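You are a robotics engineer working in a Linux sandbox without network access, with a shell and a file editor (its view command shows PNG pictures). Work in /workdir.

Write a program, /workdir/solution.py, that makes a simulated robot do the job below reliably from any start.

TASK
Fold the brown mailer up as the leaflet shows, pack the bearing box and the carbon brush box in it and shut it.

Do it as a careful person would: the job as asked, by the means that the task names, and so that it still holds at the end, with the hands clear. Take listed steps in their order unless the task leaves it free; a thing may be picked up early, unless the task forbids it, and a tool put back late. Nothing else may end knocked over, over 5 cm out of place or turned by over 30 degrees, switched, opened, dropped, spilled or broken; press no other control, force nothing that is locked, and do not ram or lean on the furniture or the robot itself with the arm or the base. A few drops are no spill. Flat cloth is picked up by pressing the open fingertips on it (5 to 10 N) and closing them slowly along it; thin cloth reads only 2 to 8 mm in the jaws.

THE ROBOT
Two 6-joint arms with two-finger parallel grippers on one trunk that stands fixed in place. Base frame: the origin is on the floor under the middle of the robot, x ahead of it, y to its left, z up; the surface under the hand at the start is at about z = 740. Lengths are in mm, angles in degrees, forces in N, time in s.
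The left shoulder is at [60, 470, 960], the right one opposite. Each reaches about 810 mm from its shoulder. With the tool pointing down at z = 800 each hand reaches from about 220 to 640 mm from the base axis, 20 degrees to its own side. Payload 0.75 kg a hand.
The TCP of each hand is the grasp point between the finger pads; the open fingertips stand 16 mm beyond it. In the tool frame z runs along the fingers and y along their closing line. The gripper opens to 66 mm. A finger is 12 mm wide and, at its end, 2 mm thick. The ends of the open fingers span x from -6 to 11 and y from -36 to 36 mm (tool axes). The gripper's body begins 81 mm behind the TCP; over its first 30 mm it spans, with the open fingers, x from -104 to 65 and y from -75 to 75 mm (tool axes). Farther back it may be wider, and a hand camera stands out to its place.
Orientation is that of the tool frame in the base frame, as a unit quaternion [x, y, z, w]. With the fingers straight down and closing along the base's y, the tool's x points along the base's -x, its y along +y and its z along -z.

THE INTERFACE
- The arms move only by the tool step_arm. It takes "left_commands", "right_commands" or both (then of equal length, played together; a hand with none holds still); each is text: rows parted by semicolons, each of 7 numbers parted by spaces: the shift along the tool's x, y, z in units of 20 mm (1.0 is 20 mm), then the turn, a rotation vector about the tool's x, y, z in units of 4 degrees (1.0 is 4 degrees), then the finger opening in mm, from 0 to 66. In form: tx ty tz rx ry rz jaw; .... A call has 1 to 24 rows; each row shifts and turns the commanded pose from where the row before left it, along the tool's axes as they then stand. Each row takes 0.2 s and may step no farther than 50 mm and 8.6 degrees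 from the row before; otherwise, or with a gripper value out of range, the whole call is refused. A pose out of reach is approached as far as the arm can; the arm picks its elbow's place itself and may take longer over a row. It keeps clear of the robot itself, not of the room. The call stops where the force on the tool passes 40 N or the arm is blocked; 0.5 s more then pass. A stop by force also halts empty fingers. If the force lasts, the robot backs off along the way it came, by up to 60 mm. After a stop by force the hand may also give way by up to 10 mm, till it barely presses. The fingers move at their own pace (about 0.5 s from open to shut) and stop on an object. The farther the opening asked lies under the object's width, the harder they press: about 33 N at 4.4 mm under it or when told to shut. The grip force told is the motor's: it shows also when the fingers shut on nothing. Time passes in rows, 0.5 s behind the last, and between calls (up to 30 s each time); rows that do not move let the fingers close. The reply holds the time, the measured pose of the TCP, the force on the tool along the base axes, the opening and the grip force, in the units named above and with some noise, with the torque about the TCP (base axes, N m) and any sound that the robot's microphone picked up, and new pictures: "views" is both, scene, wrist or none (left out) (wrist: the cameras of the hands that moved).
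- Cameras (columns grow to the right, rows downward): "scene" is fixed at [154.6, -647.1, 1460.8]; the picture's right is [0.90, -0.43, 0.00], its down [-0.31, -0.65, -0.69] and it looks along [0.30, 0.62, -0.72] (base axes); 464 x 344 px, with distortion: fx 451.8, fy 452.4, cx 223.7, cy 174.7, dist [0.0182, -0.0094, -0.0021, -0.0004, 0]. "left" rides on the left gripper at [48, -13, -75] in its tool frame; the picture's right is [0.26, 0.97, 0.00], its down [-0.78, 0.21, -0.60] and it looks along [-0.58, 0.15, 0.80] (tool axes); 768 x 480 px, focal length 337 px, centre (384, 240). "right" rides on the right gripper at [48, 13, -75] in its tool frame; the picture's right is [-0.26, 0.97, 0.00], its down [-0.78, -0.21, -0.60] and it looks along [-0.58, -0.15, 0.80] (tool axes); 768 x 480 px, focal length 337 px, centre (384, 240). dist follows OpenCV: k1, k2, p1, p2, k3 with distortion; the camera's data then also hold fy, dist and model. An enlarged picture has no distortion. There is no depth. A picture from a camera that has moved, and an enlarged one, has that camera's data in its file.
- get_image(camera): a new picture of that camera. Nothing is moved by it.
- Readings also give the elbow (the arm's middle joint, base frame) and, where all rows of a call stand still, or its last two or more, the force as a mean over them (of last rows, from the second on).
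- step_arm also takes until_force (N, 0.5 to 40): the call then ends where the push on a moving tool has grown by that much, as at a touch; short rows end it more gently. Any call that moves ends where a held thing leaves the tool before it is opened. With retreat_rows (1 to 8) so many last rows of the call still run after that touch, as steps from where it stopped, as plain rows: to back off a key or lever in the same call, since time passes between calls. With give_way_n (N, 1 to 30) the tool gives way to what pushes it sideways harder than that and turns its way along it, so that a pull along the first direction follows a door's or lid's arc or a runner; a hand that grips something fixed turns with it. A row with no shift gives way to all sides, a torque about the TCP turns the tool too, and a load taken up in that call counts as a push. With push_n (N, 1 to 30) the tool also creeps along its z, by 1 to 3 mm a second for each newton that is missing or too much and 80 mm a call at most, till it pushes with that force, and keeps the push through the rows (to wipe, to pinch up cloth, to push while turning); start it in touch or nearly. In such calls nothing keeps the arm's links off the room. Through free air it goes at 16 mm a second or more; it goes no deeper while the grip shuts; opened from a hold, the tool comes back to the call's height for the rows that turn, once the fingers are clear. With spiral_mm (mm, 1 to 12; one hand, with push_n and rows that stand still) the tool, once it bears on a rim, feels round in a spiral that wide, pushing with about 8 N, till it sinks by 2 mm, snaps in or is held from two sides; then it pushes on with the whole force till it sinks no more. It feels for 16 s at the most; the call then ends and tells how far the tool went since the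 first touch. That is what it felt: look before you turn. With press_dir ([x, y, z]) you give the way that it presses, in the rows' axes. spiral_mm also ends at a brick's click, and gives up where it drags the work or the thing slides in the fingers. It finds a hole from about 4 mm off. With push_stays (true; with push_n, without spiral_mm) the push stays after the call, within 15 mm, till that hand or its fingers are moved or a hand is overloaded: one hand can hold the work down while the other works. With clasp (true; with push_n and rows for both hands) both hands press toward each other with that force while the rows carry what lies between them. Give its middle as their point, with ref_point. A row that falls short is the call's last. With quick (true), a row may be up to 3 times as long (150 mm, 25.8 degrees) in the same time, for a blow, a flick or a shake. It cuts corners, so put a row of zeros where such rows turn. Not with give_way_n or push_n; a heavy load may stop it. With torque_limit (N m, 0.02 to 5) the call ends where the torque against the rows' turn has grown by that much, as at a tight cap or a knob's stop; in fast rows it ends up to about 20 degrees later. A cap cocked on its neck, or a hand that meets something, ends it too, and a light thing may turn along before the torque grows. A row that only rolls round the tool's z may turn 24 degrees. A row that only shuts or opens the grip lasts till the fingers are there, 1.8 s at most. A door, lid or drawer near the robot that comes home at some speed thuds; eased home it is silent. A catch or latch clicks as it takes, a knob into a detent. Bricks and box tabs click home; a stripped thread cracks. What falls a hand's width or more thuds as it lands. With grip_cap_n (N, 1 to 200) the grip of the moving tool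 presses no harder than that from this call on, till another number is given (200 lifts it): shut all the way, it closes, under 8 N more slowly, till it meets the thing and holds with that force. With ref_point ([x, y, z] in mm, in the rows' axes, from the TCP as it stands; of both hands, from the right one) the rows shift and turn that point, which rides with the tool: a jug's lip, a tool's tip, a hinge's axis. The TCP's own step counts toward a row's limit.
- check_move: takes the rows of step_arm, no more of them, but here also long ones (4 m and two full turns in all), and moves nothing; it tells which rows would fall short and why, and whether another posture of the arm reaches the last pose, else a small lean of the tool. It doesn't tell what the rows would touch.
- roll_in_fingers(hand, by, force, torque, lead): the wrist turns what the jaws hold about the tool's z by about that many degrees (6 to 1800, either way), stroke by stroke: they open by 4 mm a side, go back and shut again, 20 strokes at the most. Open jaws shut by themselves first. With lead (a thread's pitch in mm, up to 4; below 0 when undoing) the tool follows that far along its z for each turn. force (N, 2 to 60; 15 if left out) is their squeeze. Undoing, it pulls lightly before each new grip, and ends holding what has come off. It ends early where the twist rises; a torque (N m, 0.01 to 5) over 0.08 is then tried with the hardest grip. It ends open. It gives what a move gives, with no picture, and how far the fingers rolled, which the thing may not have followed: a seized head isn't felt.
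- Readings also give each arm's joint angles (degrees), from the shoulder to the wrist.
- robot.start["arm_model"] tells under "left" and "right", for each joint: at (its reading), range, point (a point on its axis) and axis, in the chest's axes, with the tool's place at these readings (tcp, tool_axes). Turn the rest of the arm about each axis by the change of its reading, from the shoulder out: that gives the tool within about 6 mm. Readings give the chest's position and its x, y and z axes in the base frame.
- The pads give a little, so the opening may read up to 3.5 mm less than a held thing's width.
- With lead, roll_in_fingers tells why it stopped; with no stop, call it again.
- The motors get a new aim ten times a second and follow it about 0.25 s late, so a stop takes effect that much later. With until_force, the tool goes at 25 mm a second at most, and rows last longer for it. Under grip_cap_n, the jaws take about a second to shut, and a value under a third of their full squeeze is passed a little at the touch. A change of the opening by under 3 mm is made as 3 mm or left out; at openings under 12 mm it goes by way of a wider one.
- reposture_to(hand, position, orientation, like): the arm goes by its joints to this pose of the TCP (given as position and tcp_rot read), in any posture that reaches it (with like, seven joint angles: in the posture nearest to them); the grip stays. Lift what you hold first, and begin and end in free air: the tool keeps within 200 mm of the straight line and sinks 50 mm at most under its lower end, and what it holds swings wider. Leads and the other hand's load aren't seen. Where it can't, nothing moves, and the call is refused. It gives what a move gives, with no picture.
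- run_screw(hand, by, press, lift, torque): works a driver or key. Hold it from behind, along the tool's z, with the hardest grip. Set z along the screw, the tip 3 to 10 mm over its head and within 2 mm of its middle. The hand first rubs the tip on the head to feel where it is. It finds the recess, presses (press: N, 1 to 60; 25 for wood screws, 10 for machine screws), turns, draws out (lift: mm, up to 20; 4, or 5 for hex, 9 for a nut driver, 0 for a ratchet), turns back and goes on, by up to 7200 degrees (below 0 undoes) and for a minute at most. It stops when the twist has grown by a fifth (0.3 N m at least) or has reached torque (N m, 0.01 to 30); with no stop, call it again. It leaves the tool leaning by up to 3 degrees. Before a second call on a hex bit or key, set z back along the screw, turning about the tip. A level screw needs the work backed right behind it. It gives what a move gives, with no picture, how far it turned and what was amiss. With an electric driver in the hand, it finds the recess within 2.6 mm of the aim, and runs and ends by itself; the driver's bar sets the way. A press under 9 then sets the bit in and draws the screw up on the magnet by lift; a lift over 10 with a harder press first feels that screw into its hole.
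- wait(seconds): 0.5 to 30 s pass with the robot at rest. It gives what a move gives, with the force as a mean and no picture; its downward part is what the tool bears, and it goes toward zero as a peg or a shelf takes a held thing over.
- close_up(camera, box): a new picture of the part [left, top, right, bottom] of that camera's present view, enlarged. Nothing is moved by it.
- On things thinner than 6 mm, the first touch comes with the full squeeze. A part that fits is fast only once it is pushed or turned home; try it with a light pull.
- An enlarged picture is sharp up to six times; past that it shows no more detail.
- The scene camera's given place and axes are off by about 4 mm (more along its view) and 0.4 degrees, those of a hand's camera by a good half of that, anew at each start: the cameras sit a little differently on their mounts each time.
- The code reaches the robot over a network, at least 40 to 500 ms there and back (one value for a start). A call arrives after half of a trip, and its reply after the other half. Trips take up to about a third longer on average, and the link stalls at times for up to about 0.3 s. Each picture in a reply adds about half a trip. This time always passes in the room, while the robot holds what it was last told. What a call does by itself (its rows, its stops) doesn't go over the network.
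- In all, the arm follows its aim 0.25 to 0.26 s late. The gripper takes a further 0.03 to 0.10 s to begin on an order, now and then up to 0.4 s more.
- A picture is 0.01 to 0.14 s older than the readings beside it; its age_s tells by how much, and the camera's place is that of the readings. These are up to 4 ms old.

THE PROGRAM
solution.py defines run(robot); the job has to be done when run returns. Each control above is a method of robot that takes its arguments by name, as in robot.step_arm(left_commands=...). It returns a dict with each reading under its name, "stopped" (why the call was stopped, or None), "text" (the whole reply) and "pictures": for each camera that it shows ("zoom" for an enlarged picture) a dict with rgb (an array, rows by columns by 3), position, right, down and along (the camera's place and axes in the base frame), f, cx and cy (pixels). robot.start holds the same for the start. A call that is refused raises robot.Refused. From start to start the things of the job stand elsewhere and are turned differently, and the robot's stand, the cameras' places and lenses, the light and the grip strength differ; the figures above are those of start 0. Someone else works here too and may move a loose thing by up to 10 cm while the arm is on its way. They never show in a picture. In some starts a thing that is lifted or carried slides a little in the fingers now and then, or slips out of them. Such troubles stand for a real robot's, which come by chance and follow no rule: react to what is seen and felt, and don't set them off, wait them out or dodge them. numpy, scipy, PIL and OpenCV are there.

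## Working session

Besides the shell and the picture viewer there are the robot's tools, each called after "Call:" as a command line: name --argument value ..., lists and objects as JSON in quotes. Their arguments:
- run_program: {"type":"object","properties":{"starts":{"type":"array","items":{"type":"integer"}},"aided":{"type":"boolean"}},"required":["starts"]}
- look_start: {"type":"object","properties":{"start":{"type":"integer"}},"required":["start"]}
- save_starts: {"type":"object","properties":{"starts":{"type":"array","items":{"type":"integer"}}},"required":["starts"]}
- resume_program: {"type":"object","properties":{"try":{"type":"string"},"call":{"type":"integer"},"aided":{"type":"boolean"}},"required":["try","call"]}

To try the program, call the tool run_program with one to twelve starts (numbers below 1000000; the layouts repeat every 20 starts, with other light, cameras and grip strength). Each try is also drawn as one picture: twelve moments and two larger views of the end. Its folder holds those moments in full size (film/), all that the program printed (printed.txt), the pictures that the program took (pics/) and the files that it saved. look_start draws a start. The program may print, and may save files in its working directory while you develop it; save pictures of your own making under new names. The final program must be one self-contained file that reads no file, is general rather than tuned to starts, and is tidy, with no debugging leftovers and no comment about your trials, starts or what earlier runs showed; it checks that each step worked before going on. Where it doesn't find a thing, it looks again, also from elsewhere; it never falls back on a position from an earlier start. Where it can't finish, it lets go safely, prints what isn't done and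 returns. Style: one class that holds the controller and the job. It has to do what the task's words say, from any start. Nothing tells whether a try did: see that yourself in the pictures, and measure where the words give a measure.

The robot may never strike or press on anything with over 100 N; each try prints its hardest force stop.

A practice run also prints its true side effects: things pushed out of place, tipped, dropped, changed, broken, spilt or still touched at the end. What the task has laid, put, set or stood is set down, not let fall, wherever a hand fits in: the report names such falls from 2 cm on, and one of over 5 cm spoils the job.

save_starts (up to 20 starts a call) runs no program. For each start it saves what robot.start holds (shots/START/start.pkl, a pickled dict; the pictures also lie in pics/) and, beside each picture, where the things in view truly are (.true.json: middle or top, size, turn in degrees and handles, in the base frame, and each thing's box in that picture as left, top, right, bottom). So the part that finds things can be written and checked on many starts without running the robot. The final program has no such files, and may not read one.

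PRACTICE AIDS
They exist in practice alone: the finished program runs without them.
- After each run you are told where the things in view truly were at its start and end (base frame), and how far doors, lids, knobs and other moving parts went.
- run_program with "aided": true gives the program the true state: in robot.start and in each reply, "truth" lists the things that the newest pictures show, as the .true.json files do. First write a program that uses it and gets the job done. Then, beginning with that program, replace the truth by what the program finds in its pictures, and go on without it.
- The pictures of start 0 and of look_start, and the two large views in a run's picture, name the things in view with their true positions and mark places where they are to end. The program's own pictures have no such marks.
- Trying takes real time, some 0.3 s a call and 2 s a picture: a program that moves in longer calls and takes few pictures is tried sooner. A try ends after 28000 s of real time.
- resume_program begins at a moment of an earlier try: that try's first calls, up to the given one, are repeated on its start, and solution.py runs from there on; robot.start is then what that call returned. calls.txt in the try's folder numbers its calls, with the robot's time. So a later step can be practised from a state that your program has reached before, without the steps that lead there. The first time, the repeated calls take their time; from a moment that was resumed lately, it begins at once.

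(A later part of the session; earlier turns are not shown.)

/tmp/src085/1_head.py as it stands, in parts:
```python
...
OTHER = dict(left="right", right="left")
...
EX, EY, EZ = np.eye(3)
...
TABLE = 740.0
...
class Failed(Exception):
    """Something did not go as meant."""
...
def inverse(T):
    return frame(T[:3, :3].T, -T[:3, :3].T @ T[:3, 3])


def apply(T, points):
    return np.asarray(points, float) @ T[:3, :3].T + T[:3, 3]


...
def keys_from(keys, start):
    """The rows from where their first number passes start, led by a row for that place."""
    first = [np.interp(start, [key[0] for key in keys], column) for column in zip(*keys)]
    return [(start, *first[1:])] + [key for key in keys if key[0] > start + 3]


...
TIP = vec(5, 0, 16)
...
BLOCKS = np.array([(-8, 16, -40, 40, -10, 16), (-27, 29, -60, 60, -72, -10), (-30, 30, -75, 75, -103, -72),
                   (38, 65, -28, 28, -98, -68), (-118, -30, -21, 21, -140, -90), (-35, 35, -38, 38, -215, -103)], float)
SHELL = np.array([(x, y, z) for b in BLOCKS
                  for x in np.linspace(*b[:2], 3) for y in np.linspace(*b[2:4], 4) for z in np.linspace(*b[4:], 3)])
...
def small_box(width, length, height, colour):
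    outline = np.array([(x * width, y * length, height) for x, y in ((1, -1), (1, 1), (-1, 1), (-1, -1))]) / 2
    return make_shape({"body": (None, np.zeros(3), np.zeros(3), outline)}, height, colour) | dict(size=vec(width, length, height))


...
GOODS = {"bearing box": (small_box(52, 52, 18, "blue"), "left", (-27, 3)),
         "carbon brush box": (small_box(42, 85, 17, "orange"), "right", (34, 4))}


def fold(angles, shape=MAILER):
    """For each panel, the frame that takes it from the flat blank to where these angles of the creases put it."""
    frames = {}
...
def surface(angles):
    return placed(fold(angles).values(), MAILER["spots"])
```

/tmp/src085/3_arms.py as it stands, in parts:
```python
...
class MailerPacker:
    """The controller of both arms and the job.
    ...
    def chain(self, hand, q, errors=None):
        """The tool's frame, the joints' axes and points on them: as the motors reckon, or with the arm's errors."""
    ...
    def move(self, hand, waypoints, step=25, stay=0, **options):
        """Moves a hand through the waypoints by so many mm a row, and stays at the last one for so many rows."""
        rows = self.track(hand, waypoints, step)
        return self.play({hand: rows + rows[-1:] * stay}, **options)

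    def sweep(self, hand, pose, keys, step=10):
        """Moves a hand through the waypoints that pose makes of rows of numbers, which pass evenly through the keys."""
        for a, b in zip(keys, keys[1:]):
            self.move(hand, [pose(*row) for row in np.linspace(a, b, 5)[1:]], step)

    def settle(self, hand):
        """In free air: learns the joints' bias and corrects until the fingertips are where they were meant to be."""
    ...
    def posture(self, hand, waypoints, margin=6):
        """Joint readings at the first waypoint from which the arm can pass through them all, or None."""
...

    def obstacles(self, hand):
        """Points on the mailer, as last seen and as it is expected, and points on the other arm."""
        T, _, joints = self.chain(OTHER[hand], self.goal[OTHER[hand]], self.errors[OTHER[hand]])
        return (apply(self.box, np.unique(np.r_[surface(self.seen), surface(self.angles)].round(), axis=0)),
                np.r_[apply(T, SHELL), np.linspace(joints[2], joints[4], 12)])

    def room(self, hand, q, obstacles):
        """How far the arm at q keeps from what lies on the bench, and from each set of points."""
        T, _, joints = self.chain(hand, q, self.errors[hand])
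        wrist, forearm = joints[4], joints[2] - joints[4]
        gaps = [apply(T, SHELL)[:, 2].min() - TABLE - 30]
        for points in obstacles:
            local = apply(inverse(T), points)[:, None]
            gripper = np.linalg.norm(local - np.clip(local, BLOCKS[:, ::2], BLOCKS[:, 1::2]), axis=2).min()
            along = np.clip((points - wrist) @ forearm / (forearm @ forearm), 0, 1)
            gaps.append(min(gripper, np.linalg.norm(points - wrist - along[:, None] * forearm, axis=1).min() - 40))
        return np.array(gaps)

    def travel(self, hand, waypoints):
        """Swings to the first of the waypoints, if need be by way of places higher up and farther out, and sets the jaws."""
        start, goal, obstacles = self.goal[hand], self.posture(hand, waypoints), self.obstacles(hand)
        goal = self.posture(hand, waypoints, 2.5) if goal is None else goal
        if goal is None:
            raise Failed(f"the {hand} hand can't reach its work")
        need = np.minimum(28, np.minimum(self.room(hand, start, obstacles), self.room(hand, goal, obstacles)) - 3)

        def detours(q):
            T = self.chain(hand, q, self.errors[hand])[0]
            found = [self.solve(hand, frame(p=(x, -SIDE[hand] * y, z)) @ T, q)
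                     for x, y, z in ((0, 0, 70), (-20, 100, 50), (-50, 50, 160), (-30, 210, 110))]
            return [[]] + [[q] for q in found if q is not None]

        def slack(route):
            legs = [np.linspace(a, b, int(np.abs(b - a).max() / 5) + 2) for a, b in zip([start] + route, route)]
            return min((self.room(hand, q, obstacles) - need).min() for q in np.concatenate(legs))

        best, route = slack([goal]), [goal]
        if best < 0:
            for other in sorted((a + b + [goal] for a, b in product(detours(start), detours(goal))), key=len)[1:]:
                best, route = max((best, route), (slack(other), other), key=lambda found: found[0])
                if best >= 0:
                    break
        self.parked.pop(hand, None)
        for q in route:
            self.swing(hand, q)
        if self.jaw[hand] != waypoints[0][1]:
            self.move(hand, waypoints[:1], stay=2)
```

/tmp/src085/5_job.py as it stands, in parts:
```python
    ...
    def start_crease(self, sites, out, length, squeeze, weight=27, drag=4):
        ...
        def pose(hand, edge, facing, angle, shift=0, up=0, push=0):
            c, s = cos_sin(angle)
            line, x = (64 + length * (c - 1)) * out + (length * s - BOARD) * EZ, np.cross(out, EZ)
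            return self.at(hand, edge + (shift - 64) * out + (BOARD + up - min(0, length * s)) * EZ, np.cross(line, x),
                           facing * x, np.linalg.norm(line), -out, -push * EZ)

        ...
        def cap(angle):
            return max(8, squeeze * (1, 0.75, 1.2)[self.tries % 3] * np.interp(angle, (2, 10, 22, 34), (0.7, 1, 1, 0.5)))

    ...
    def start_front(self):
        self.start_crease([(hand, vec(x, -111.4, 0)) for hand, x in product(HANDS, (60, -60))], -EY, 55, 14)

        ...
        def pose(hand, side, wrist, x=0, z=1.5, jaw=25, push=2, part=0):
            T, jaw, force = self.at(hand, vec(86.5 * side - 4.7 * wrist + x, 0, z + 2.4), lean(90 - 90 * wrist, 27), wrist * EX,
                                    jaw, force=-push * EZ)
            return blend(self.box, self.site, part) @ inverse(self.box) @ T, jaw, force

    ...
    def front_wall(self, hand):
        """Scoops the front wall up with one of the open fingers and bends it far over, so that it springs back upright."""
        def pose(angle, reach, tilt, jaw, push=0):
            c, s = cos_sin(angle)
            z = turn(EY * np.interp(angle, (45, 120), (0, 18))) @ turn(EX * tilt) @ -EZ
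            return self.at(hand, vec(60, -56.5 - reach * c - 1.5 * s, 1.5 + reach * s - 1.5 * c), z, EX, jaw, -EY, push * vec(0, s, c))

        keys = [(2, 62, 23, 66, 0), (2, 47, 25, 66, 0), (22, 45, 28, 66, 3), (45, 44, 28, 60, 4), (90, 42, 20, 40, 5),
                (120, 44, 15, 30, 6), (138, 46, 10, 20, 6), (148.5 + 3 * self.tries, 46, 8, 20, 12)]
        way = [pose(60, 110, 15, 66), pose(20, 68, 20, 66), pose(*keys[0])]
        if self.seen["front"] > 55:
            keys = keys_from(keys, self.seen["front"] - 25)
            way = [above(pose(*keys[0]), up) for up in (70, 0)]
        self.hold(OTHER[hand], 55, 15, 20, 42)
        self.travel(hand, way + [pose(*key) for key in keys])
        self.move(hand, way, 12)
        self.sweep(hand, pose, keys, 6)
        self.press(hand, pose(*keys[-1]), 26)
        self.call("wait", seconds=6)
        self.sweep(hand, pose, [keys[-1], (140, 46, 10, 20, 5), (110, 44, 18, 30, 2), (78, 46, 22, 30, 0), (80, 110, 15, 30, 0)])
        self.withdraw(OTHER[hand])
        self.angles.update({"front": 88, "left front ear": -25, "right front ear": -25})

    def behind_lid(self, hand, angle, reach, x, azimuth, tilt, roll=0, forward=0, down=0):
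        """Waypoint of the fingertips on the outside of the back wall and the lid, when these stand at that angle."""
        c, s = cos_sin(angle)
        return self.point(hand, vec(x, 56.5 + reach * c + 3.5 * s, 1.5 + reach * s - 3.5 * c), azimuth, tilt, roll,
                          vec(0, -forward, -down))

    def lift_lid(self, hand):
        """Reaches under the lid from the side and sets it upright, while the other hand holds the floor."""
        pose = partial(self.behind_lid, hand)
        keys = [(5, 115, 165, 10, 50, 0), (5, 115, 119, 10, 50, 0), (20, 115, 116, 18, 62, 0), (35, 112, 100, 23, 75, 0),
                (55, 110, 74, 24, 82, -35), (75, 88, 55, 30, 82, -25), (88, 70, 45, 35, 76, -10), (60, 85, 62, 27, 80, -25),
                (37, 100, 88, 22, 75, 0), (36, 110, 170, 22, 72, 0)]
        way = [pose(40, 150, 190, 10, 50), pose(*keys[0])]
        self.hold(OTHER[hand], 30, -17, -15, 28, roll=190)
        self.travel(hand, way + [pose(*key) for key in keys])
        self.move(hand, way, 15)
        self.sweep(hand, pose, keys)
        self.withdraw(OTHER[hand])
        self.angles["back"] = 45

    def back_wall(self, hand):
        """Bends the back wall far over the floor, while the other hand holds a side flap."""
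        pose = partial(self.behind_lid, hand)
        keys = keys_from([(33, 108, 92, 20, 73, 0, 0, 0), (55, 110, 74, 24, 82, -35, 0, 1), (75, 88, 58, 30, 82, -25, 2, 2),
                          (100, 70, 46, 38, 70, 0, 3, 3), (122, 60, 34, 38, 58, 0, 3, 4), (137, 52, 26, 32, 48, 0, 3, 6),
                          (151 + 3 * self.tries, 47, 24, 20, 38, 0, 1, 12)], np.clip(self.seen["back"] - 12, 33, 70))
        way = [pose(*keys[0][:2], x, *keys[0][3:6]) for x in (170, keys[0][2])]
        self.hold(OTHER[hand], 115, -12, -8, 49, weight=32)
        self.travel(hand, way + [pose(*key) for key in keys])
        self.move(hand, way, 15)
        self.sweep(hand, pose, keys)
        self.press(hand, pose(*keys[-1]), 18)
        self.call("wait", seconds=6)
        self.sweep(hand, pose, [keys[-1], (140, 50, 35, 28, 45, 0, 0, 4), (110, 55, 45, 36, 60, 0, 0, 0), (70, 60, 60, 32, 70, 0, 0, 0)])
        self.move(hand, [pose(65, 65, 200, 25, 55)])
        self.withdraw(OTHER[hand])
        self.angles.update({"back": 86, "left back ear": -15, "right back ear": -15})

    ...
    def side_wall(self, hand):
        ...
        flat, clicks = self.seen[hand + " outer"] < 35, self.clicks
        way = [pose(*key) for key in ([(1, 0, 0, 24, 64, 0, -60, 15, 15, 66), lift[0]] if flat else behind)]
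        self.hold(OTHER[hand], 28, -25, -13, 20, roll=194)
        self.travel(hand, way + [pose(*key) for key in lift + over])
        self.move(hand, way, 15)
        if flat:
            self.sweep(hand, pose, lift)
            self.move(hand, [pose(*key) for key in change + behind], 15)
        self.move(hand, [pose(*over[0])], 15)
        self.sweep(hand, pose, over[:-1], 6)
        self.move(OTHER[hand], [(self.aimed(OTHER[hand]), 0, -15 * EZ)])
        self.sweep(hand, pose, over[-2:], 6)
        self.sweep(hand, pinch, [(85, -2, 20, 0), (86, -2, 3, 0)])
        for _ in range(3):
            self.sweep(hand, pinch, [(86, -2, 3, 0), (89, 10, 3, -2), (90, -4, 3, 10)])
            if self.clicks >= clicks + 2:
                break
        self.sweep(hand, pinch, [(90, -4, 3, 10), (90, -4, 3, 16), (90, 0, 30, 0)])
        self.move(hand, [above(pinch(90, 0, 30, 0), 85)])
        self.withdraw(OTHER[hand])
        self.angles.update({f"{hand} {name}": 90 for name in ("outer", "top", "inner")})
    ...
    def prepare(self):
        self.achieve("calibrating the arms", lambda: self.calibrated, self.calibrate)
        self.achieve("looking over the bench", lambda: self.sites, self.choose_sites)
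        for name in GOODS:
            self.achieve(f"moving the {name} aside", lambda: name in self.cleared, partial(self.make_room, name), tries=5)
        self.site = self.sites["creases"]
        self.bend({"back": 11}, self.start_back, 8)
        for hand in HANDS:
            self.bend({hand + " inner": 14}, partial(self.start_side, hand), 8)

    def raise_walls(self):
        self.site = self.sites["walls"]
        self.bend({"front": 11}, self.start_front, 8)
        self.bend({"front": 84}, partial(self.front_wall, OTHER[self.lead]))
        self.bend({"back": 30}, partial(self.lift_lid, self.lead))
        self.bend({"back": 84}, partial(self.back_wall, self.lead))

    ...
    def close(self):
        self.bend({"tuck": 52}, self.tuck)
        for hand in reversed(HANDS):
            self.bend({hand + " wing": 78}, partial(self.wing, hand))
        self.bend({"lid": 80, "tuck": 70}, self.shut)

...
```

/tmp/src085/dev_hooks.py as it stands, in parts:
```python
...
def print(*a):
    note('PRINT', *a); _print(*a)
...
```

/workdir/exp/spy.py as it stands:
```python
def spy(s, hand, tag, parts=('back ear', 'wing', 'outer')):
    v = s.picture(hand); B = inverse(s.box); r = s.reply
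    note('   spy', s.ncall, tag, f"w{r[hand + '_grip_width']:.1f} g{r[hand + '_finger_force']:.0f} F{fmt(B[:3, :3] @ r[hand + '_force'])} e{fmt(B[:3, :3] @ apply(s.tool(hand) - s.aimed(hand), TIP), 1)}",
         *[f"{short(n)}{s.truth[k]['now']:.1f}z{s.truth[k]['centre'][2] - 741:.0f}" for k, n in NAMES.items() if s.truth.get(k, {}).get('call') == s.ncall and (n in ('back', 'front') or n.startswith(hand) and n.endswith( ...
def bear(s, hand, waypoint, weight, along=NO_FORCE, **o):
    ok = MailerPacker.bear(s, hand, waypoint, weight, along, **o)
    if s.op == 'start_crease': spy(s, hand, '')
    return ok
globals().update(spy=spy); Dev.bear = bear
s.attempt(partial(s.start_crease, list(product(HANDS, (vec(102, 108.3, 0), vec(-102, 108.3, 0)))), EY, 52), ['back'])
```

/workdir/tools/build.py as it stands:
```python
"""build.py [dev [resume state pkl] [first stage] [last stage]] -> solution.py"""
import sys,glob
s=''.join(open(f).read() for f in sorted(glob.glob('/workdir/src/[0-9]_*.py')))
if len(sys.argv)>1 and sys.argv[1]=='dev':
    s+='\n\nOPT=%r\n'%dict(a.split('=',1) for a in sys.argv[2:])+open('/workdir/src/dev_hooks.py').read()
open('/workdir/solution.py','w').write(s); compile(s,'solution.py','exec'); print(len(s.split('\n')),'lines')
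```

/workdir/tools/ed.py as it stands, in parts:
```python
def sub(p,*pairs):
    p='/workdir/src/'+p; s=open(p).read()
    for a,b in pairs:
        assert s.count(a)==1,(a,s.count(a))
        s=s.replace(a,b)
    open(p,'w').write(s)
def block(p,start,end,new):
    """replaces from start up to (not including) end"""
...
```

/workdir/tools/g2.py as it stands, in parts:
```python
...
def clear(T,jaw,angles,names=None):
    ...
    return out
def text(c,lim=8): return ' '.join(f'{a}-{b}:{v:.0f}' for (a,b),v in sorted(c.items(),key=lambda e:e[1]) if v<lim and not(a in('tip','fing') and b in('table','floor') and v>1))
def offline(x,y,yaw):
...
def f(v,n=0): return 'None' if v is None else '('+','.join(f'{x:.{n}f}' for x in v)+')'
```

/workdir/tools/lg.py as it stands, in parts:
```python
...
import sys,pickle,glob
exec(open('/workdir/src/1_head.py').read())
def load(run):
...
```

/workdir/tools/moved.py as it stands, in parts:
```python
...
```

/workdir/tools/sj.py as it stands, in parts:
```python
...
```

```bash
cd /workdir; cat > /tmp/fr.py <<'E'
import sys,re; A=sys.argv[1:]; sys.argv=['x']
exec(open('/workdir/tools/lg.py').read().split("if __name__")[0])
for d in sorted(glob.glob(f'/workdir/runs/{A[0]}*')):
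    L=load(d.split('/')[-1]); txt=open(d+'/dev.txt').read()
    for m in re.finditer(r'\[(\d+)\] start_\w+ (F) try(\d+)(.*?)look (\d+)[^\n]*\) (.*?)\n',txt,re.S):
        E=[e for e in L if int(m[1])<e['n']<int(m[5]) and e['name']=='step_arm']
        h='left' if 'left_commands' in E[0]['args'] else 'right'
        P=[e for e in E if e['force'][h][2]<-15 and e['force'][h][:2].any()]
        if not P: continue
        B=inverse(P[0]['box'])
        er=lambda e:B[:3,:3]@apply(e['tool'][h]-e['aimed'][h],TIP)
        print(d[-2:].strip('t'),m[3],h[0],'w',' '.join(f"{e['reply'][h+'_grip_width']:.1f}" for e in P[:9]),'| g',' '.join(f"{e['reply'][h+'_finger_force']:.0f}" for e in P[:9]),'| ey',' '.join(f"{er(e)[1]:.0f}" for e in P[:9]),'| Fy',' '.join(f"{(B[:3,:3]@e['reply'][h+'_force'])[1]:.0f}" for e in P[:6]),re.search(r'F-?\d+',m[6])[0])
E
python3 /tmp/fr.py 085
```

```text
40 0 r w 65.3 65.1 64.9 64.7 64.4 64.0 62.1 61.8 61.4 | g 10 12 12 11 12 11 8 7 7 | ey 1 1 1 1 0 1 -0 -0 -0 | Fy -2 -4 -4 -4 -4 -5 F16
41 0 l w 63.8 63.1 63.0 62.9 62.4 62.2 61.7 56.0 | g 9 11 14 14 13 12 12 0 | ey 1 0 0 0 -0 -0 -0 2 | Fy -2 -5 -6 -7 -5 -5 F5
41 1 l w 65.0 64.5 64.4 64.1 63.7 63.3 62.9 62.4 61.7 | g 7 7 9 9 9 10 8 8 6 | ey 0 0 0 0 0 0 0 -0 0 | Fy -5 -5 -4 -6 -7 -7 F27
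42 0 r w 65.3 65.1 64.9 64.7 64.3 62.8 60.3 59.8 59.6 | g 7 9 12 12 13 13 9 8 6 | ey 1 0 0 0 0 -0 -2 -2 -2 | Fy -1 -4 -4 -5 -3 -4 F9
42 1 r w 65.5 65.1 64.9 64.3 63.8 63.2 62.6 61.3 60.7 | g 8 7 9 9 9 8 7 8 5 | ey 1 1 1 1 1 1 1 1 1 | Fy -3 -4 -4 -5 -5 -5 F28
43 0 r w 64.4 64.1 63.8 63.8 63.3 63.0 62.7 62.2 61.6 | g 10 12 15 14 13 12 11 10 9 | ey 1 0 0 0 0 -0 0 -0 -0 | Fy -3 -6 -5 -5 -6 -5 F10
43 1 r w 61.6 61.3 61.0 60.5 60.2 59.9 59.4 58.8 58.2 | g 7 8 9 10 9 10 8 7 7 | ey -0 -0 -1 -1 -0 -0 -0 -1 -1 | Fy -5 -6 -5 -5 -5 -6 F33
44 0 l w 64.9 64.7 64.4 64.2 63.8 61.6 60.7 60.3 59.8 | g 7 10 12 12 13 13 10 9 7 | ey 0 -0 0 -0 -0 -1 -2 -1 -2 | Fy -5 -7 -6 -5 -5 -6 F22
45 0 r w 64.8 64.4 64.3 64.1 63.8 63.4 61.2 60.9 60.4 | g 6 10 13 12 12 11 10 9 8 | ey 1 1 1 1 1 1 -0 -0 -0 | Fy -3 -4 -5 -5 -4 -4 F24
46 0 r w 64.4 64.1 64.1 63.7 60.8 59.0 57.6 | g 9 10 12 12 12 13 9 | ey 1 1 1 1 -0 -1 -3 | Fy -4 -6 -4 -6 -5 -6 F6
46 1 r w 64.8 64.4 64.4 64.1 63.7 63.4 62.6 62.3 60.8 | g 6 6 9 10 9 9 8 6 7 | ey 1 1 1 1 0 0 0 0 0 | Fy -5 -4 -4 -5 -4 -8 F28
48 0 l w 65.2 65.0 64.8 64.4 62.1 57.6 | g 8 10 13 12 12 8 | ey 1 1 1 1 -0 -2 | Fy -1 -5 -5 -4 -3 -6 F3
48 1 l w 65.4 65.0 64.8 64.4 64.2 63.6 56.2 | g 6 7 10 10 8 10 0 | ey 2 2 2 2 2 2 1 | Fy -5 -4 -4 -4 -4 -5 F5
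48 2 l w 65.0 64.2 57.2 | g 10 12 2 | ey 1 1 -1 | Fy -3 -5 -6 F6
48 3 l w 65.4 65.0 64.6 62.3 58.5 | g 8 10 12 12 6 | ey 2 2 2 1 -0 | Fy -4 -4 -3 -5 -5 F6
48 4 l w 64.8 64.4 64.0 63.6 63.3 62.9 56.0 | g 5 8 10 8 10 9 0 | ey 1 2 1 2 2 2 1 | Fy -3 -3 -4 -3 -5 -4 F8
48 5 l w 65.4 62.9 58.9 | g 10 13 7 | ey 1 1 0 | Fy -3 -6 -4 F9
48 6 l w 64.8 63.8 63.6 63.1 59.5 59.1 57.2 | g 8 11 13 13 10 9 0 | ey 0 1 1 1 -1 -1 1 | Fy -5 -6 -5 -6 -7 -6 F9
48 7 l w 65.0 64.6 64.2 63.6 63.3 60.2 55.9 | g 5 8 10 8 10 10 0 | ey 1 1 1 1 1 -0 1 | Fy -3 -5 -3 -4 -3 -5 F12
49 0 r w 65.6 65.3 64.9 64.9 64.6 63.6 63.2 62.9 62.2 | g 9 10 12 11 12 11 10 8 7 | ey -0 0 0 0 -0 -0 -0 -0 -0 | Fy -3 -5 -5 -4 -5 -5 F14
52 0 l w 64.7 64.4 64.1 63.8 63.5 59.2 55.4 | g 8 11 14 13 13 10 0 | ey 1 1 1 1 1 -1 0 | Fy -4 -3 -5 -4 -5 -6 F4
52 1 l w 65.0 64.7 64.4 64.1 63.8 63.5 62.9 62.6 61.8 | g 7 7 8 9 10 9 9 8 6 | ey 0 0 0 -0 -0 -0 -0 -0 -0 | Fy -3 -4 -4 -4 -5 -5 F26
54 0 r w 64.8 64.6 64.4 64.3 63.6 62.1 55.9 | g 8 11 13 13 13 12 0 | ey 0 0 1 0 0 -0 1 | Fy -4 -4 -4 -5 -4 -4 F3
54 1 r w 64.4 64.3 63.9 63.8 63.4 63.1 55.3 | g 8 7 8 9 8 8 0 | ey -0 -0 -0 -0 -0 -0 0 | Fy -3 -5 -5 -6 -6 -5 F7
54 2 r w 64.8 64.4 61.0 59.3 | g 11 13 12 12 | ey 0 -0 -1 -2 | Fy -6 -6 -6 -7 F7
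54 3 r w 65.3 64.9 64.6 64.3 59.8 59.5 57.3 | g 7 10 13 12 12 11 0 | ey 1 1 1 1 0 0 0 | Fy -3 -4 -4 -4 -6 -5 F7
54 4 r w 65.1 64.8 64.4 64.1 63.6 63.1 56.3 | g 6 8 8 8 8 8 0 | ey 1 1 1 1 1 1 2 | Fy -5 -5 -4 -5 -5 -5 F11
56 0 r w 65.4 65.3 65.0 64.6 64.3 53.6 | g 8 12 13 13 13 0 | ey 0 0 0 0 -0 4 | Fy -5 -5 -4 -5 -5 -1 F2
56 1 r w 65.0 64.6 64.5 64.2 63.8 63.5 63.0 62.7 62.1 | g 6 8 9 10 9 10 8 7 7 | ey 1 1 1 1 1 1 1 0 1 | Fy -2 -5 -3 -5 -4 -5 F24
```

```bash
cd /workdir; grep -E "start_(back|front)" runs/085_start48/dev.txt | head -3; n=$(grep -m1 -oE "^\[[0-9]+\] start_back" runs/085_start48/dev.txt | grep -oE "[0-9]+"); python3 tools/lg.py 085_start48 $((n+8)) $((n+25)) | cut -c1-120; n=$(grep -m1 -oE "^\[[0-9]+\] start_front" runs/085_start48/dev.txt | grep -oE "[0-9]+"); echo; python3 tools/lg.py 085_start48 $((n+5)) $((n+22)) | cut -c1-120; cat exp/crease.py
```

```text
[185] start_back B try0
[306] start_front F try0
[334] start_front F try1
193 290 step l(-104,73,3) e(-1.9,2.7,0.6) F(3,7,0) p(0,0,-4) j64/65.9 g0  
194 291 step l(-104,73,2) e(-1.9,0.1,0.6) F(2,2,3) p(0,0,-4) j64/65.7 g0  
195 292 step l(-104,73,2) e(-1.8,0.4,-0.1) F(1,4,23) p(0,0,-20) j64/65.7 g0  
196 294 step l(-104,72,2) e(-1.9,-0.2,-0.1) F(2,11,25) p(0,-4,-22) j54/65.0 g11  
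197 295 step l(-104,70,4) e(-2.3,-2.2,0.0) F(4,11,16) p(0,-4,-24) j56/64.6 g12  
198 296 step l(-105,69,6) e(-2.8,-3.6,-0.2) F(5,10,21) p(0,-4,-30) j55/64.4 g16  
199 298 step l(-105,68,8) e(-3.1,-4.0,-0.2) F(5,10,22) p(0,-4,-34) j55/64.0 g15  
200 299 step l(-105,67,9) e(-3.0,-4.0,-0.3) F(6,11,20) p(0,-4,-37) j55/63.8 g15  
201 301 step l(-105,66,11) e(-3.1,-4.2,0.1) F(5,10,24) p(0,-4,-38) j54/63.5 g15  
202 303 step l(-105,66,13) e(-3.2,-3.9,0.0) F(4,7,25) p(0,-4,-38) j57/63.1 g15  
203 304 step l(-105,65,15) e(-3.2,-4.0,0.2) F(5,8,26) p(0,-4,-38) j56/62.5 g10  
204 305 step l(-105,64,17) e(-3.4,-4.0,0.5) F(6,8,27) p(0,-4,-38) j56/61.9 g8  
205 307 step l(-106,63,18) e(-3.5,-4.0,0.4) F(4,8,29) p(0,-4,-38) j55/61.4 g6  
206 309 step l(-106,62,20) e(-3.6,-4.2,0.6) F(3,6,29) p(0,-4,-37) j55/60.6 g6  
207 310 step l(-105,60,21) e(-3.3,-4.4,0.8) F(5,8,27) p(0,-4,-36) j54/60.0 g6  
208 312 step l(-105,61,22) e(-3.0,-2.2,0.9) F(3,5,22) p(0,-4,-36) j53/57.2 g6  
209 313 step l(-106,62,23) e(-3.8,-0.1,0.2) F(1,6,20) p(0,-4,-38) j53/54.3 g6  
210 315 step l(-105,63,24) e(-2.9,0.9,1.9) F(-2,-2,1) p(0,0,-8) j58/58.1 g0  

312 472 step l(-59,-84,10) e(1.4,0.8,1.3) F(-4,-0,2) p(0,0,0) j64/65.9 g0  
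313 473 step l(-60,-85,8) e(-0.2,-0.9,-0.7) F(1,0,1) p(0,0,0) j64/65.9 g0  
314 474 step l(-61,-85,8) e(-0.7,-0.6,-0.2) F(-3,-1,0) p(0,0,0) j64/65.9 g0  
315 476 step l(-61,-81,3) e(-0.9,-5.0,0.1) F(-3,-3,3) p(0,0,-4) j64/65.9 g0  
316 478 step l(-60,-78,3) e(-0.3,-6.3,0.5) F(-4,-5,7) p(0,0,-4) j64/65.9 g0  
317 479 step l(-60,-76,2) e(-0.5,1.0,0.4) F(-4,-1,4) p(0,0,-4) j64/65.7 g0  
318 480 step l(-61,-77,2) e(-1.2,0.5,-0.1) F(8,2,18) p(0,0,-20) j64/65.9 g0  
319 482 step l(-61,-77,2) e(-1.5,0.9,-0.3) F(11,-1,22) p(0,4,-25) j54/65.2 g8  
320 484 step l(-62,-76,4) e(-1.6,0.9,-0.1) F(-2,-5,18) p(0,4,-28) j56/65.0 g10  
321 485 step l(-62,-76,6) e(-1.7,0.9,-0.1) F(-0,-5,19) p(0,4,-33) j56/64.8 g13  
322 487 step l(-62,-76,8) e(-1.6,1.1,0.2) F(-3,-4,19) p(0,4,-38) j55/64.4 g12  
323 488 step l(-62,-76,10) e(-1.6,-0.0,0.2) F(-2,-3,19) p(0,4,-38) j55/62.1 g12  
324 490 step l(-62,-77,12) e(-1.8,-1.8,-0.3) F(-2,-6,18) p(0,4,-38) j55/57.6 g8  
325 493 step l(-62,-78,13) e(-1.6,-2.1,0.9) F(-1,-2,0) p(0,0,-8) j62/61.4 g0  
326 494 step l(-59,-78,21) e(0.8,-2.4,1.0) F(0,0,-3) p(0,0,0) j62/61.4 g0  
327 495 step l(-59,-77,53) e(1.3,0.3,1.6) F(3,1,-3) p(0,0,0) j63/61.4 g0  
328 497 step l(-63,-80,116) e(-3.1,-1.1,-1.2) F(1,-1,-2) p(0,0,0) j63/61.4 g0  
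exec(open('/workdir/exp/spy.py').read().split('def bear')[0])
def trial(self, sites, out, length, squeeze=12, weight=27, drag=4, tilt=0, last=23, dx=0, span=64, watch=True):
    def pose(hand, edge, facing, angle, shift=0, up=0, push=0):
        c, s = cos_sin(angle)
        along, rise = span - length + length * c, length * s - BOARD
        z = turn(np.cross(out, EZ) * np.degrees(np.arctan2(rise, along))) @ turn(EY * tilt) @ -EZ
        x = turn(np.cross(out, EZ) * np.degrees(np.arctan2(rise, along))) @ turn(EY * tilt) @ (facing * np.cross(out, EZ))
        return self.at(hand, edge + dx * EX + (shift - span) * out + (BOARD + up - min(0, length * s) + 5 * abs(cos_sin(tilt)[1])) * EZ, z, x, np.hypot(along, rise), -out, -push * EZ)
    def course(*way): return [pose(*way, 0, 5, 110)] + [pose(*way, angle) for angle in range(0, 55, 9)]
    way = self.best_way([(*site, facing) for site in sites for facing in (1, -1)], course)
    hand, roll = way[0], partial(pose, *way)
    inward = -self.box[:3, :3] @ (out * (SIDE[hand], 1, 1))
    self.travel(hand, course(*way))
    self.move(hand, [roll(-2, 5, 40), roll(-2, 5, 6)], grip_cap_n=squeeze)
    self.settle(hand)
    self.move(hand, [roll(-2, 5, 0, 4), roll(-2, -5, 0, 4), roll(-2, -3, 0, 4)], 2)
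    self.bear(hand, roll(1, -3), weight)
    play = 0; text = ''
    for angle in range(2, last, 4):
        T, jaw, _ = roll(angle, -3)
        held = self.bear(hand, (T, jaw - play - 4.5), weight, drag * inward, stay=2 * (angle < 4), gripping=True)
        play = jaw - self.grip(hand); r = self.reply
        text += f" {angle}:w{r[hand + '_grip_width']:.1f}g{r[hand + '_finger_force']:.0f}F{(self.box[:3, :3].T @ r[hand + '_force'])[1]:.0f},{r[hand + '_force'][2]:.0f}"
        if not held or play > 7: break
    self.picture(hand)
    note(f'  sq{squeeze} N{weight} D{drag} tilt{tilt} dx{dx}:', text, *[f"{short(n)}{s.truth[k]['now']:.1f}" for k, n in NAMES.items() if s.truth.get(k, {}).get('call') == s.ncall and (n in ('back', 'front') or n.startswith(hand) and n.endswith('ear'))])
    here = self.aimed(hand), min(66, self.reply[hand + "_grip_width"] + 4), -14 * EZ
    self.move(hand, [here], stay=1, grip_cap_n=200)
    self.move(hand, [above(here, 8)], 5)
    self.move(hand, [roll(angle, 0, 40)], 15)
    self.move(hand, [roll(angle / 2, 0, 110)], 15)
globals().update(trial=trial)
for kw in VARIANTS: s.attempt(partial(trial, s, list(product(HANDS, (vec(102, 108.3, 0), vec(-102, 108.3, 0)))), EY, 52, **kw), ['back'])
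```

```bash
cd /workdir; cat > /tmp/e1.py <<'E'
exec(open('/workdir/tools/ed.py').read())
sub('5_job.py',
('''squeeze * (1, 0.75, 1.2)[self.tries % 3]''','''squeeze * (1, 1.2, 0.8)[self.tries % 3]'''),
('''-EY, 55, 14)''','''-EY, 55, 12, 29, 8)'''),
('''(148.5 + 3 * self.tries, 46''','''(149.5 + 3 * self.tries, 46'''),
('''        keys = [(5, 115, 165, 10, 50, 0), (5, 115, 119, 10, 50, 0), (20, 115, 116, 18, 62, 0), (35, 112, 100, 23, 75, 0),
                (55, 110, 74, 24, 82, -35), (75, 88, 55, 30, 82, -25), (88, 70, 45, 35, 76, -10), (60, 85, 62, 27, 80, -25),
                (37, 100, 88, 22, 75, 0), (36, 110, 170, 22, 72, 0)]
''','''        keys = [(5, 115, 165, 10, 50, 0, 0, 0), *UNDER_LID, (88, 70, 45, 35, 76, -10, 0, 0), (60, 85, 62, 27, 80, -25, 0, 0),
                (37, 100, 88, 22, 75, 0, 0, 0), (36, 110, 170, 22, 72, 0, 0, 0)]
'''),
('''        keys = keys_from([(33, 108, 92, 20, 73, 0, 0, 0), (55, 110, 74, 24, 82, -35, 0, 1), (75, 88, 58, 30, 82, -25, 2, 2),
                          (100, 70, 46, 38, 70, 0, 3, 3), (122, 60, 34, 38, 58, 0, 3, 4), (137, 52, 26, 32, 48, 0, 3, 6),
                          (151 + 3 * self.tries, 47, 24, 20, 38, 0, 1, 12)], np.clip(self.seen["back"] - 12, 33, 70))
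''','''        keys = keys_from([*UNDER_LID, (100, 70, 46, 38, 70, 0, 3, 3), (122, 60, 34, 38, 58, 0, 3, 4), (137, 52, 26, 32, 48, 0, 3, 6),
                          (152 + 3 * self.tries, 47, 24, 20, 38, 0, 1, 12)], np.clip(self.seen["back"] - 14, 5, 70))
'''),
('''        self.move(hand, [pose(*over[0])], 15)
        self.sweep(hand, pose, over[:-1], 6)
''','''        self.move(hand, [pose(*over[0])], 15)
        self.sweep(hand, pose, over[:3], 6)
        self.settle(hand)
        self.sweep(hand, pose, over[2:-1], 6)
'''),
('''hand + " wing": 78}''','''hand + " wing": 65}'''),
('''self.start_back, 8)''','''self.start_back, 12)'''),
('''partial(self.start_side, hand), 8)''','''partial(self.start_side, hand), 12)'''),
('''self.start_front, 8)''','''self.start_front, 12)'''),
)
sub('1_head.py',
('''         "carbon brush box": (small_box(42, 85, 17, "orange"), "right", (34, 4))}
''','''         "carbon brush box": (small_box(42, 85, 17, "orange"), "right", (34, 4))}
# The way of the fingertips as they raise the lid from beneath, in the terms of MailerPacker.behind_lid.
UNDER_LID = [(5, 115, 119, 10, 50, 0, 0, 0), (20, 115, 116, 18, 62, 0, 0, 0), (35, 112, 100, 23, 75, 0, 0, 0),
             (55, 110, 74, 24, 82, -35, 0, 0), (75, 88, 57, 30, 82, -25, 1, 1)]
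'''))
block('3_arms.py','    def obstacles(','        def detours(','''    def obstacles(self, hand):
        """Points on the mailer, as last seen and as it is expected, and points on the other arm."""
        T, _, joints = self.chain(OTHER[hand], self.goal[OTHER[hand]], self.errors[OTHER[hand]])
        return np.r_[apply(self.box, np.unique(np.r_[surface(self.seen), surface(self.angles)].round(), axis=0)),
                     apply(T, SHELL), np.linspace(joints[2], joints[4], 12)]

    def room(self, hand, q, points):
        """How far the arm at q keeps from what lies on the bench, and from each of the points."""
        T, _, joints = self.chain(hand, q, self.errors[hand])
        wrist, forearm, local = joints[4], joints[2] - joints[4], apply(inverse(T), points)[:, None]
        gripper = np.linalg.norm(local - np.clip(local, BLOCKS[:, ::2], BLOCKS[:, 1::2]), axis=2).min(1)
        along = np.clip((points - wrist) @ forearm / (forearm @ forearm), 0, 1)
        arm = np.linalg.norm(points - wrist - along[:, None] * forearm, axis=1) - 40
        return np.r_[apply(T, SHELL)[:, 2].min() - TABLE - 30, np.minimum(gripper, arm)]

    def travel(self, hand, waypoints):
        """Swings to the first of the waypoints, if need be by way of places higher up and farther out, and sets the jaws."""
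        start, goal, obstacles = self.goal[hand], self.posture(hand, waypoints), self.obstacles(hand)
        goal = self.posture(hand, waypoints, 2.5) if goal is None else goal
        if goal is None:
            raise Failed(f"the {hand} hand can't reach its work")
        need = np.minimum(28, np.minimum(self.room(hand, start, obstacles), self.room(hand, goal, obstacles)) - 4)

''')
block('3_arms.py','        def slack(','        self.parked.pop(','''        def risk(route):
            legs = [np.linspace(a, b, int(np.abs(b - a).max() / 5) + 2) for a, b in zip([start] + route, route)]
            return sum(max(0, (need - self.room(hand, q, obstacles)).max()) ** 2 for q in np.concatenate(legs))

        least, route = risk([goal]), [goal]
        if least > 4:
            for other in sorted((a + b + [goal] for a, b in product(detours(start), detours(goal))), key=len)[1:]:
                least, route = min((least, route), (risk(other), other), key=lambda found: found[0])
                if least <= 4:
                    break
''')
E
python3 /tmp/e1.py; cat > /tmp/c.py <<'E'
exec(open('/workdir/tools/g2.py').read())
s=offline(388,30,-78)
K=[*UNDER_LID,(100, 70, 46, 38, 70, 0, 3, 3)]
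for seen in (30,35,40,50,65,80):
    k=keys_from(K,np.clip(seen-14,5,70))[0]
    for x in (170,140,k[2]):
        T,j,_=s.behind_lid('right',*k[:2],x,*k[3:6])
        print(seen,f(k[:6]),x,text(clear(inverse(s.box)@T,0,{'back':seen,'front':88}),30)[:110])
E
python3 /tmp/c.py; cat tools/dry2.py | head -60
```

```text
30 (16,115,117,16,59,0) 170 cam-table:22
30 (16,115,117,16,59,0) 140 cam-table:22 tip-rw:24 fing-rw:27
30 (16,115,117,16,59,0) 116.8 tip-rw:6 fing-rw:6 cam-table:22
35 (21,115,115,18,63,0) 170 cam-table:24
35 (21,115,115,18,63,0) 140 cam-table:24 tip-rw:25 fing-rw:29
35 (21,115,115,18,63,0) 114.93333333333334 tip-rw:8 fing-rw:8 cam-table:24
40 (26,114,110,20,67,0) 170 cam-table:25
40 (26,114,110,20,67,0) 140 cam-table:25 tip-rw:26
40 (26,114,110,20,67,0) 109.6 fing-rw:8 tip-rw:8 cam-table:25
50 (36,112,99,23,75,-2) 170 cam-table:27
50 (36,112,99,23,75,-2) 140 tip-rw:27 cam-table:27
50 (36,112,99,23,75,-2) 98.7 fing-rw:10 tip-rw:13 cam-table:27 tip-lid:29
65 (51,110,79,24,81,-28) 170 
65 (51,110,79,24,81,-28) 140 tip-rw:29
65 (51,110,79,24,81,-28) 79.2 fing-rw:21 tip-rw:24 tip-lid:26
80 (66,98,65,27,82,-30) 170 
80 (66,98,65,27,82,-30) 140 tip-rw:28
80 (66,98,65,27,82,-30) 64.65 fing-rw:23 tip-lid:23 tip-rw:23 fing-lid:27
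"""dry2.py layouts... : runs src with a fake robot that does as told and renders plain pictures"""
import sys,glob,pickle,time,json,os
sys.path[:0]=['/workdir/tools']
exec(''.join(open(f).read() for f in sorted(glob.glob('/workdir/src/[0-9]_*.py'))))
from scipy.spatial import cKDTree
np.set_printoptions(suppress=True,precision=1,linewidth=200)
def truth(s):
    T={}
    for f in glob.glob(f'/workdir/shots/{s}/pics/*.true.json'):
        j=json.load(open(f))
        for t in (j if isinstance(j,list) else j.get('things',j)): T[t['name']]=t
    return T
DENSE=np.array([(x,y,z) for b in BLOCKS[1:] for x in np.linspace(*b[:2],6) for y in np.linspace(*b[2:4],7) for z in np.linspace(*b[4:],5)]+[(5,0,16),(5,0,0)])
class Fake:
    class Refused(Exception): pass
    def __init__(s,n):
        s.start=pickle.load(open(f'/workdir/shots/{n}/start.pkl','rb')); T=truth(n); t=T['brown mailer']; s.rng=np.random.default_rng(n)
        s.box=on_bench(*t['centre'][:2],t['yaw']); s.angles={}; s.t=0; s.calls=0; s.pics=0
        s.goods={k:on_bench(*T[k]['centre'][:2],T[k]['yaw']+90) for k in GOODS}
        s.err={h:ARM_SPREAD*s.rng.normal(size=20)*.7 for h in HANDS}; s.held=None; s.shorts=[340,430,240,240,440,330,285,365,440,330,240,380,440,285,245,335,350,440,450,340][n]
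    def reply(s):
        c=s.c; r=dict(stopped=None,text=''); s.calls+=1
        for h in HANDS:
            T=c.chain(h,c.goal[h])[0]; j=c.jaw[h]
            w=j+7.5 if j>20 and j<66 else j
            if j==25: w=34
            if j==0 and s.held: w=GOODS[s.held][0]['size'][0]
            r.update({h+'_position':T[:3,3],h+'_tcp_rot':to_quaternion(T[:3,:3]),h+'_joint angles':np.insert(c.goal[h],2,0),h+'_force':-c.force[h],h+'_grip_width':w,h+'_finger_force':8})
        return r
    def step_arm(s,**a):
        for h in HANDS:
            if h+'_commands' in a:
                R=np.array([r.split() for r in a[h+'_commands'].split(';')],float); assert len(R)<=24 and np.linalg.norm(R[:,:3],axis=1).max()<2.5 and np.linalg.norm(R[:,3:6],axis=1).max()<2.15 and 0<=R[:,6].min() and R[:,6].max()<=66,R
        s.t+=.2*len(R)+.8; return s.reply()
    def reposture_to(s,**a): json.dumps(a); s.t+=3.5; return s.reply()
    def wait(s,seconds): s.t+=seconds+.3; return s.reply()
    def get_image(s,camera):
        s.pics+=1; s.t+=.4; c=s.c; v=dict(f=337,cx=384,cy=240,eye=c.eye(camera,c.goal[camera],s.err[camera]),rgb=np.full((480,768,3),140,np.float32))
        def put(shape,F,col):
            m=cv2.resize(shadow(v,shape,F,2).astype(np.float32),(768,480),interpolation=cv2.INTER_AREA)[...,None]; v['rgb']=v['rgb']*(1-m)+m*np.float32(col)
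        put(small_box(270,300,10,''),on_bench(430,s.shorts+150,0)[None],(70,90,130)); put(small_box(500,300,.1,''),on_bench(450,s.shorts-730-150,0)[None],(90,125,100))
        put(MAILER,s.box@np.array(list(fold(s.angles).values())),(170,140,105))
        for k,T in s.goods.items():
            w,l,h=GOODS[k][0]['size']; put(GOODS[k][0],T[None],(50,80,170) if k[0]=='b' else (220,120,50)); put(small_box(w-14,l-14,.1,''),(T@frame(p=h*EZ))[None],(200,200,200))
        return dict(stopped=None,text='',pictures={camera:dict(f=337,cx=384,cy=240,rgb=v['rgb'].astype(np.uint8))})
POSES=[]
class Dry(MailerPacker):
    worst={}; quiet=False; spent=0
    def arm(s,h):
        T,_,J=s.chain(h,s.goal[h],s.errors[h]); f=unit(J[4]-J[2]); a=unit(np.cross(f,EZ)); b=np.cross(f,a)
        return np.r_[apply(T,DENSE),[J[4]-f*t+38*(a*np.cos(k)+b*np.sin(k)) for t in range(0,240,30) for k in np.arange(0,6.28,.78)]]
    def order(s,h,q,f):
        t=time.process_time(); w=s.worst
        w['q5']=min(w.get('q5',99),abs(q[4])); w['strain']=max(w.get('strain',-99),s.strain(h,[(s.chain(h,q,s.errors[h])[0],)])); s.spent+=time.process_time()-t
        return super().order(h,q,f)
    def call(s,name,**a):
        t=time.process_time(); w=s.worst
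        if name!='get_image': w['apart']=min(w.get('apart',999),cKDTree(s.arm('left')).query(s.arm('right'))[0].min())
        if name=='step_arm':
            for h in HANDS:
```

```bash
cd /workdir; sed -n 60,120p tools/dry2.py; (python3 tools/dry2.py 3 > /tmp/d3.txt 2>&1 & python3 tools/dry2.py 1 > /tmp/d1.txt 2>&1; wait); cut -c1-250 /tmp/d1.txt | tail -30; cut -c1-250 /tmp/d3.txt | tail -8
```

```text
            for h in HANDS:
                if h+'_commands' in a and s.aimed(h)[2,3]<900: POSES.append((s.op,h,s.goal[h]))
        r=super().call(name,**a); s.spent+=time.process_time()-t; return r
    def swing(s,h,q):
        t=time.process_time(); ob=s.obstacles(h); m=np.min([s.room(h,v,ob) for v in np.linspace(s.goal[h],q,12)[1:-1]],0); s.worst['swing']=min(s.worst.get('swing',99),m[1:].min()); s.spent+=time.process_time()-t
        super().swing(h,q)
    def carry(s,name,target):
        s.robot.held=name; super().carry(name,target); s.robot.held=None; s.robot.goods[name]=s.to_true(target); s.note+=f' {name[:4]}->{np.array(place_of(target)).round()}'
    def to_true(s,T): return on_bench(*place_of(s.W@T))@frame(p=EZ*(T[2,3]-TABLE))
    def calibrate(s):
        super().calibrate(); s.W=s.robot.box@inverse(s.box)
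    def look(s,worked=()):
        ears={n:a for n,a in s.angles.items() if 'ear' in n}; super().look(worked); s.angles.update(ears); s.seen.update(ears)
    def choose_sites(s): super().choose_sites(); s.note=s.lead
    def lock_side(s,h): super().lock_side(h); s.clicks+=2
    def attempt(s,action,worked=()):
        s.op=getattr(action,'func',action).__name__; s.worst.clear(); s.note=''; t0=s.robot.t
        def act():
            action()
            if s.op.startswith('start_'): s.robot.angles.update({n:23 for n in worked})
            else: s.robot.angles.update({n:a for n,a in s.angles.items() if a!=s.seen[n]})
            if s.op in('drag','shift'): s.robot.box=s.to_true(s.box)
        super().attempt(act,worked)
        bad={n:round(a-s.robot.angles.get(n,0)) for n,a in s.angles.items() if abs(a-s.robot.angles.get(n,0))>4 and n[-3:] not in('top','ner')}
        w={k:int(v) for k,v in s.worst.items()}
        if not s.quiet or w.get('q5',99)<10 or w.get('strain',0)>12 or w.get('apart',99)<(1 if s.op=='side_wall' else 14) or w.get('swing',99)<10 or bad or (s.note and s.op=='make_room'):
            print(f' {s.op} {list(worked)[:1]} {s.robot.t-t0:.0f}s',w,np.array(place_of(s.box)).round(),bad or '',s.note)
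if __name__=='__main__':
    for n in sys.argv[1:]:
        r=Fake(int(n)); c=r.c=Dry(r); c.spent=0; c.quiet=len(sys.argv)>2; t=time.process_time(); print('layout',n,np.array(place_of(r.box)).round()); c.run()
        print(f' sim {r.t:.0f}s calls {r.calls} pics {r.pics} cpu {time.process_time()-t-c.spent:.0f}')
    pickle.dump(POSES,open('/tmp/poses.pkl','wb'))
layout 1 [ 355.   30. -120.]
 calibrate [] 109s {'swing': 55, 'q5': 43, 'strain': 8, 'apart': 132} [ 358.   30. -120.]  
 choose_sites [] 28s {'swing': 99, 'q5': 43, 'strain': -82, 'apart': 316} [ 358.   30. -120.]  left
 make_room [] 37s {'swing': 99, 'q5': 16, 'strain': -60, 'apart': 431} [ 358.   30. -120.]   bear->[420. 390. -90.]
 make_room [] 11s {'swing': 99, 'q5': 59, 'strain': -82, 'apart': 364} [ 358.   30. -120.]  
 make_room [] 11s {'swing': 99, 'q5': 43, 'strain': -82, 'apart': 450} [ 358.   30. -120.]  
 drag [] 27s {'swing': 83, 'q5': 24, 'strain': -56, 'apart': 230} [351.  10. -90.]  
 start_back ['back'] 47s {'swing': 99, 'q5': 33, 'strain': -9, 'apart': 187} [351.  10. -90.]  
 start_side ['left inner'] 47s {'swing': 99, 'q5': 33, 'strain': -12, 'apart': 192} [351.  10. -90.]  
 start_side ['right inner'] 47s {'swing': 99, 'q5': 42, 'strain': 4, 'apart': 210} [351.  10. -90.]  
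 drag [] 27s {'swing': 81, 'q5': 19, 'strain': -82, 'apart': 248} [388.  30. -78.]  
 start_front ['front'] 47s {'swing': 99, 'q5': 44, 'strain': -9, 'apart': 231} [388.  30. -78.]  
 front_wall ['front'] 60s {'swing': 57, 'q5': 32, 'strain': 0, 'apart': 16} [388.  30. -78.]  
 lift_lid ['back'] 56s {'swing': 34, 'q5': 35, 'strain': -34, 'apart': 79} [388.  30. -78.]  
 back_wall ['back'] 63s {'swing': 38, 'q5': 37, 'strain': -34, 'apart': 106} [388.  30. -78.]  
 shift [] 31s {'swing': 30, 'q5': 45, 'strain': -47, 'apart': 127} [385.  -0. -88.]  
 ears ['left front ear'] 81s {'swing': 22, 'q5': 22, 'strain': -13, 'apart': 35} [385.   0. -88.]  
 ears ['right front ear'] 81s {'swing': 21, 'q5': 27, 'strain': -23, 'apart': 35} [385.  -0. -88.]  
 side_wall ['left outer'] 84s {'swing': 30, 'q5': 30, 'strain': -40, 'apart': 2} [385.   0. -88.]  
 lock_side [] 20s {'swing': 34, 'q5': 53, 'strain': -49, 'apart': 239} [385.   0. -88.]  
 side_wall ['right outer'] 84s {'swing': 32, 'q5': 27, 'strain': -38, 'apart': 2} [385.  -0. -88.]  
 lock_side [] 20s {'swing': 36, 'q5': 60, 'strain': -46, 'apart': 242} [385.  -0. -88.]  
 <lambda> [] 36s {'swing': 33, 'q5': 41, 'strain': -14, 'apart': 180} [385.  -0. -88.]   bear->[387.  27. -88.]
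 <lambda> [] 36s {'swing': 41, 'q5': 37, 'strain': -21, 'apart': 189} [385.  -0. -88.]   carb->[390. -34. -88.]
 tuck ['tuck'] 63s {'swing': 29, 'q5': 45, 'strain': -11, 'apart': 42} [384.  -0. -88.]  
 wing ['right wing'] 51s {'swing': 21, 'q5': 45, 'strain': -11, 'apart': 29} [385.  -0. -88.]  
 wing ['left wing'] 58s {'swing': 20, 'q5': 49, 'strain': -13, 'apart': 29} [385.  -0. -88.]  
 shut ['lid'] 70s {'swing': 24, 'q5': 32, 'strain': 0, 'apart': 21} [385.  -0. -88.] {'tuck': -4} 
The mailer is folded, packed and shut.
 sim 1330s calls 665 pics 109 cpu 17
 <lambda> [] 43s {'swing': 46, 'q5': 47, 'strain': 0, 'apart': 180} [385. -10. -88.]   bear->[387.  17. -88.]
 <lambda> [] 36s {'swing': 29, 'q5': 43, 'strain': -29, 'apart': 189} [385. -10. -88.]   carb->[390. -44. -88.]
 tuck ['tuck'] 70s {'swing': 41, 'q5': 48, 'strain': -11, 'apart': 42} [385. -10. -88.]  
 wing ['right wing'] 58s {'swing': 21, 'q5': 48, 'strain': -11, 'apart': 29} [385. -10. -88.]  
 wing ['left wing'] 62s {'swing': 34, 'q5': 44, 'strain': -13, 'apart': 29} [385. -10. -88.]  
 shut ['lid'] 70s {'swing': 24, 'q5': 29, 'strain': -6, 'apart': 21} [385. -10. -88.]  
The mailer is folded, packed and shut.
 sim 1395s calls 683 pics 109 cpu 19
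```

```bash
cd /workdir; python3 tools/build.py dev
```

```text
1531 lines
```

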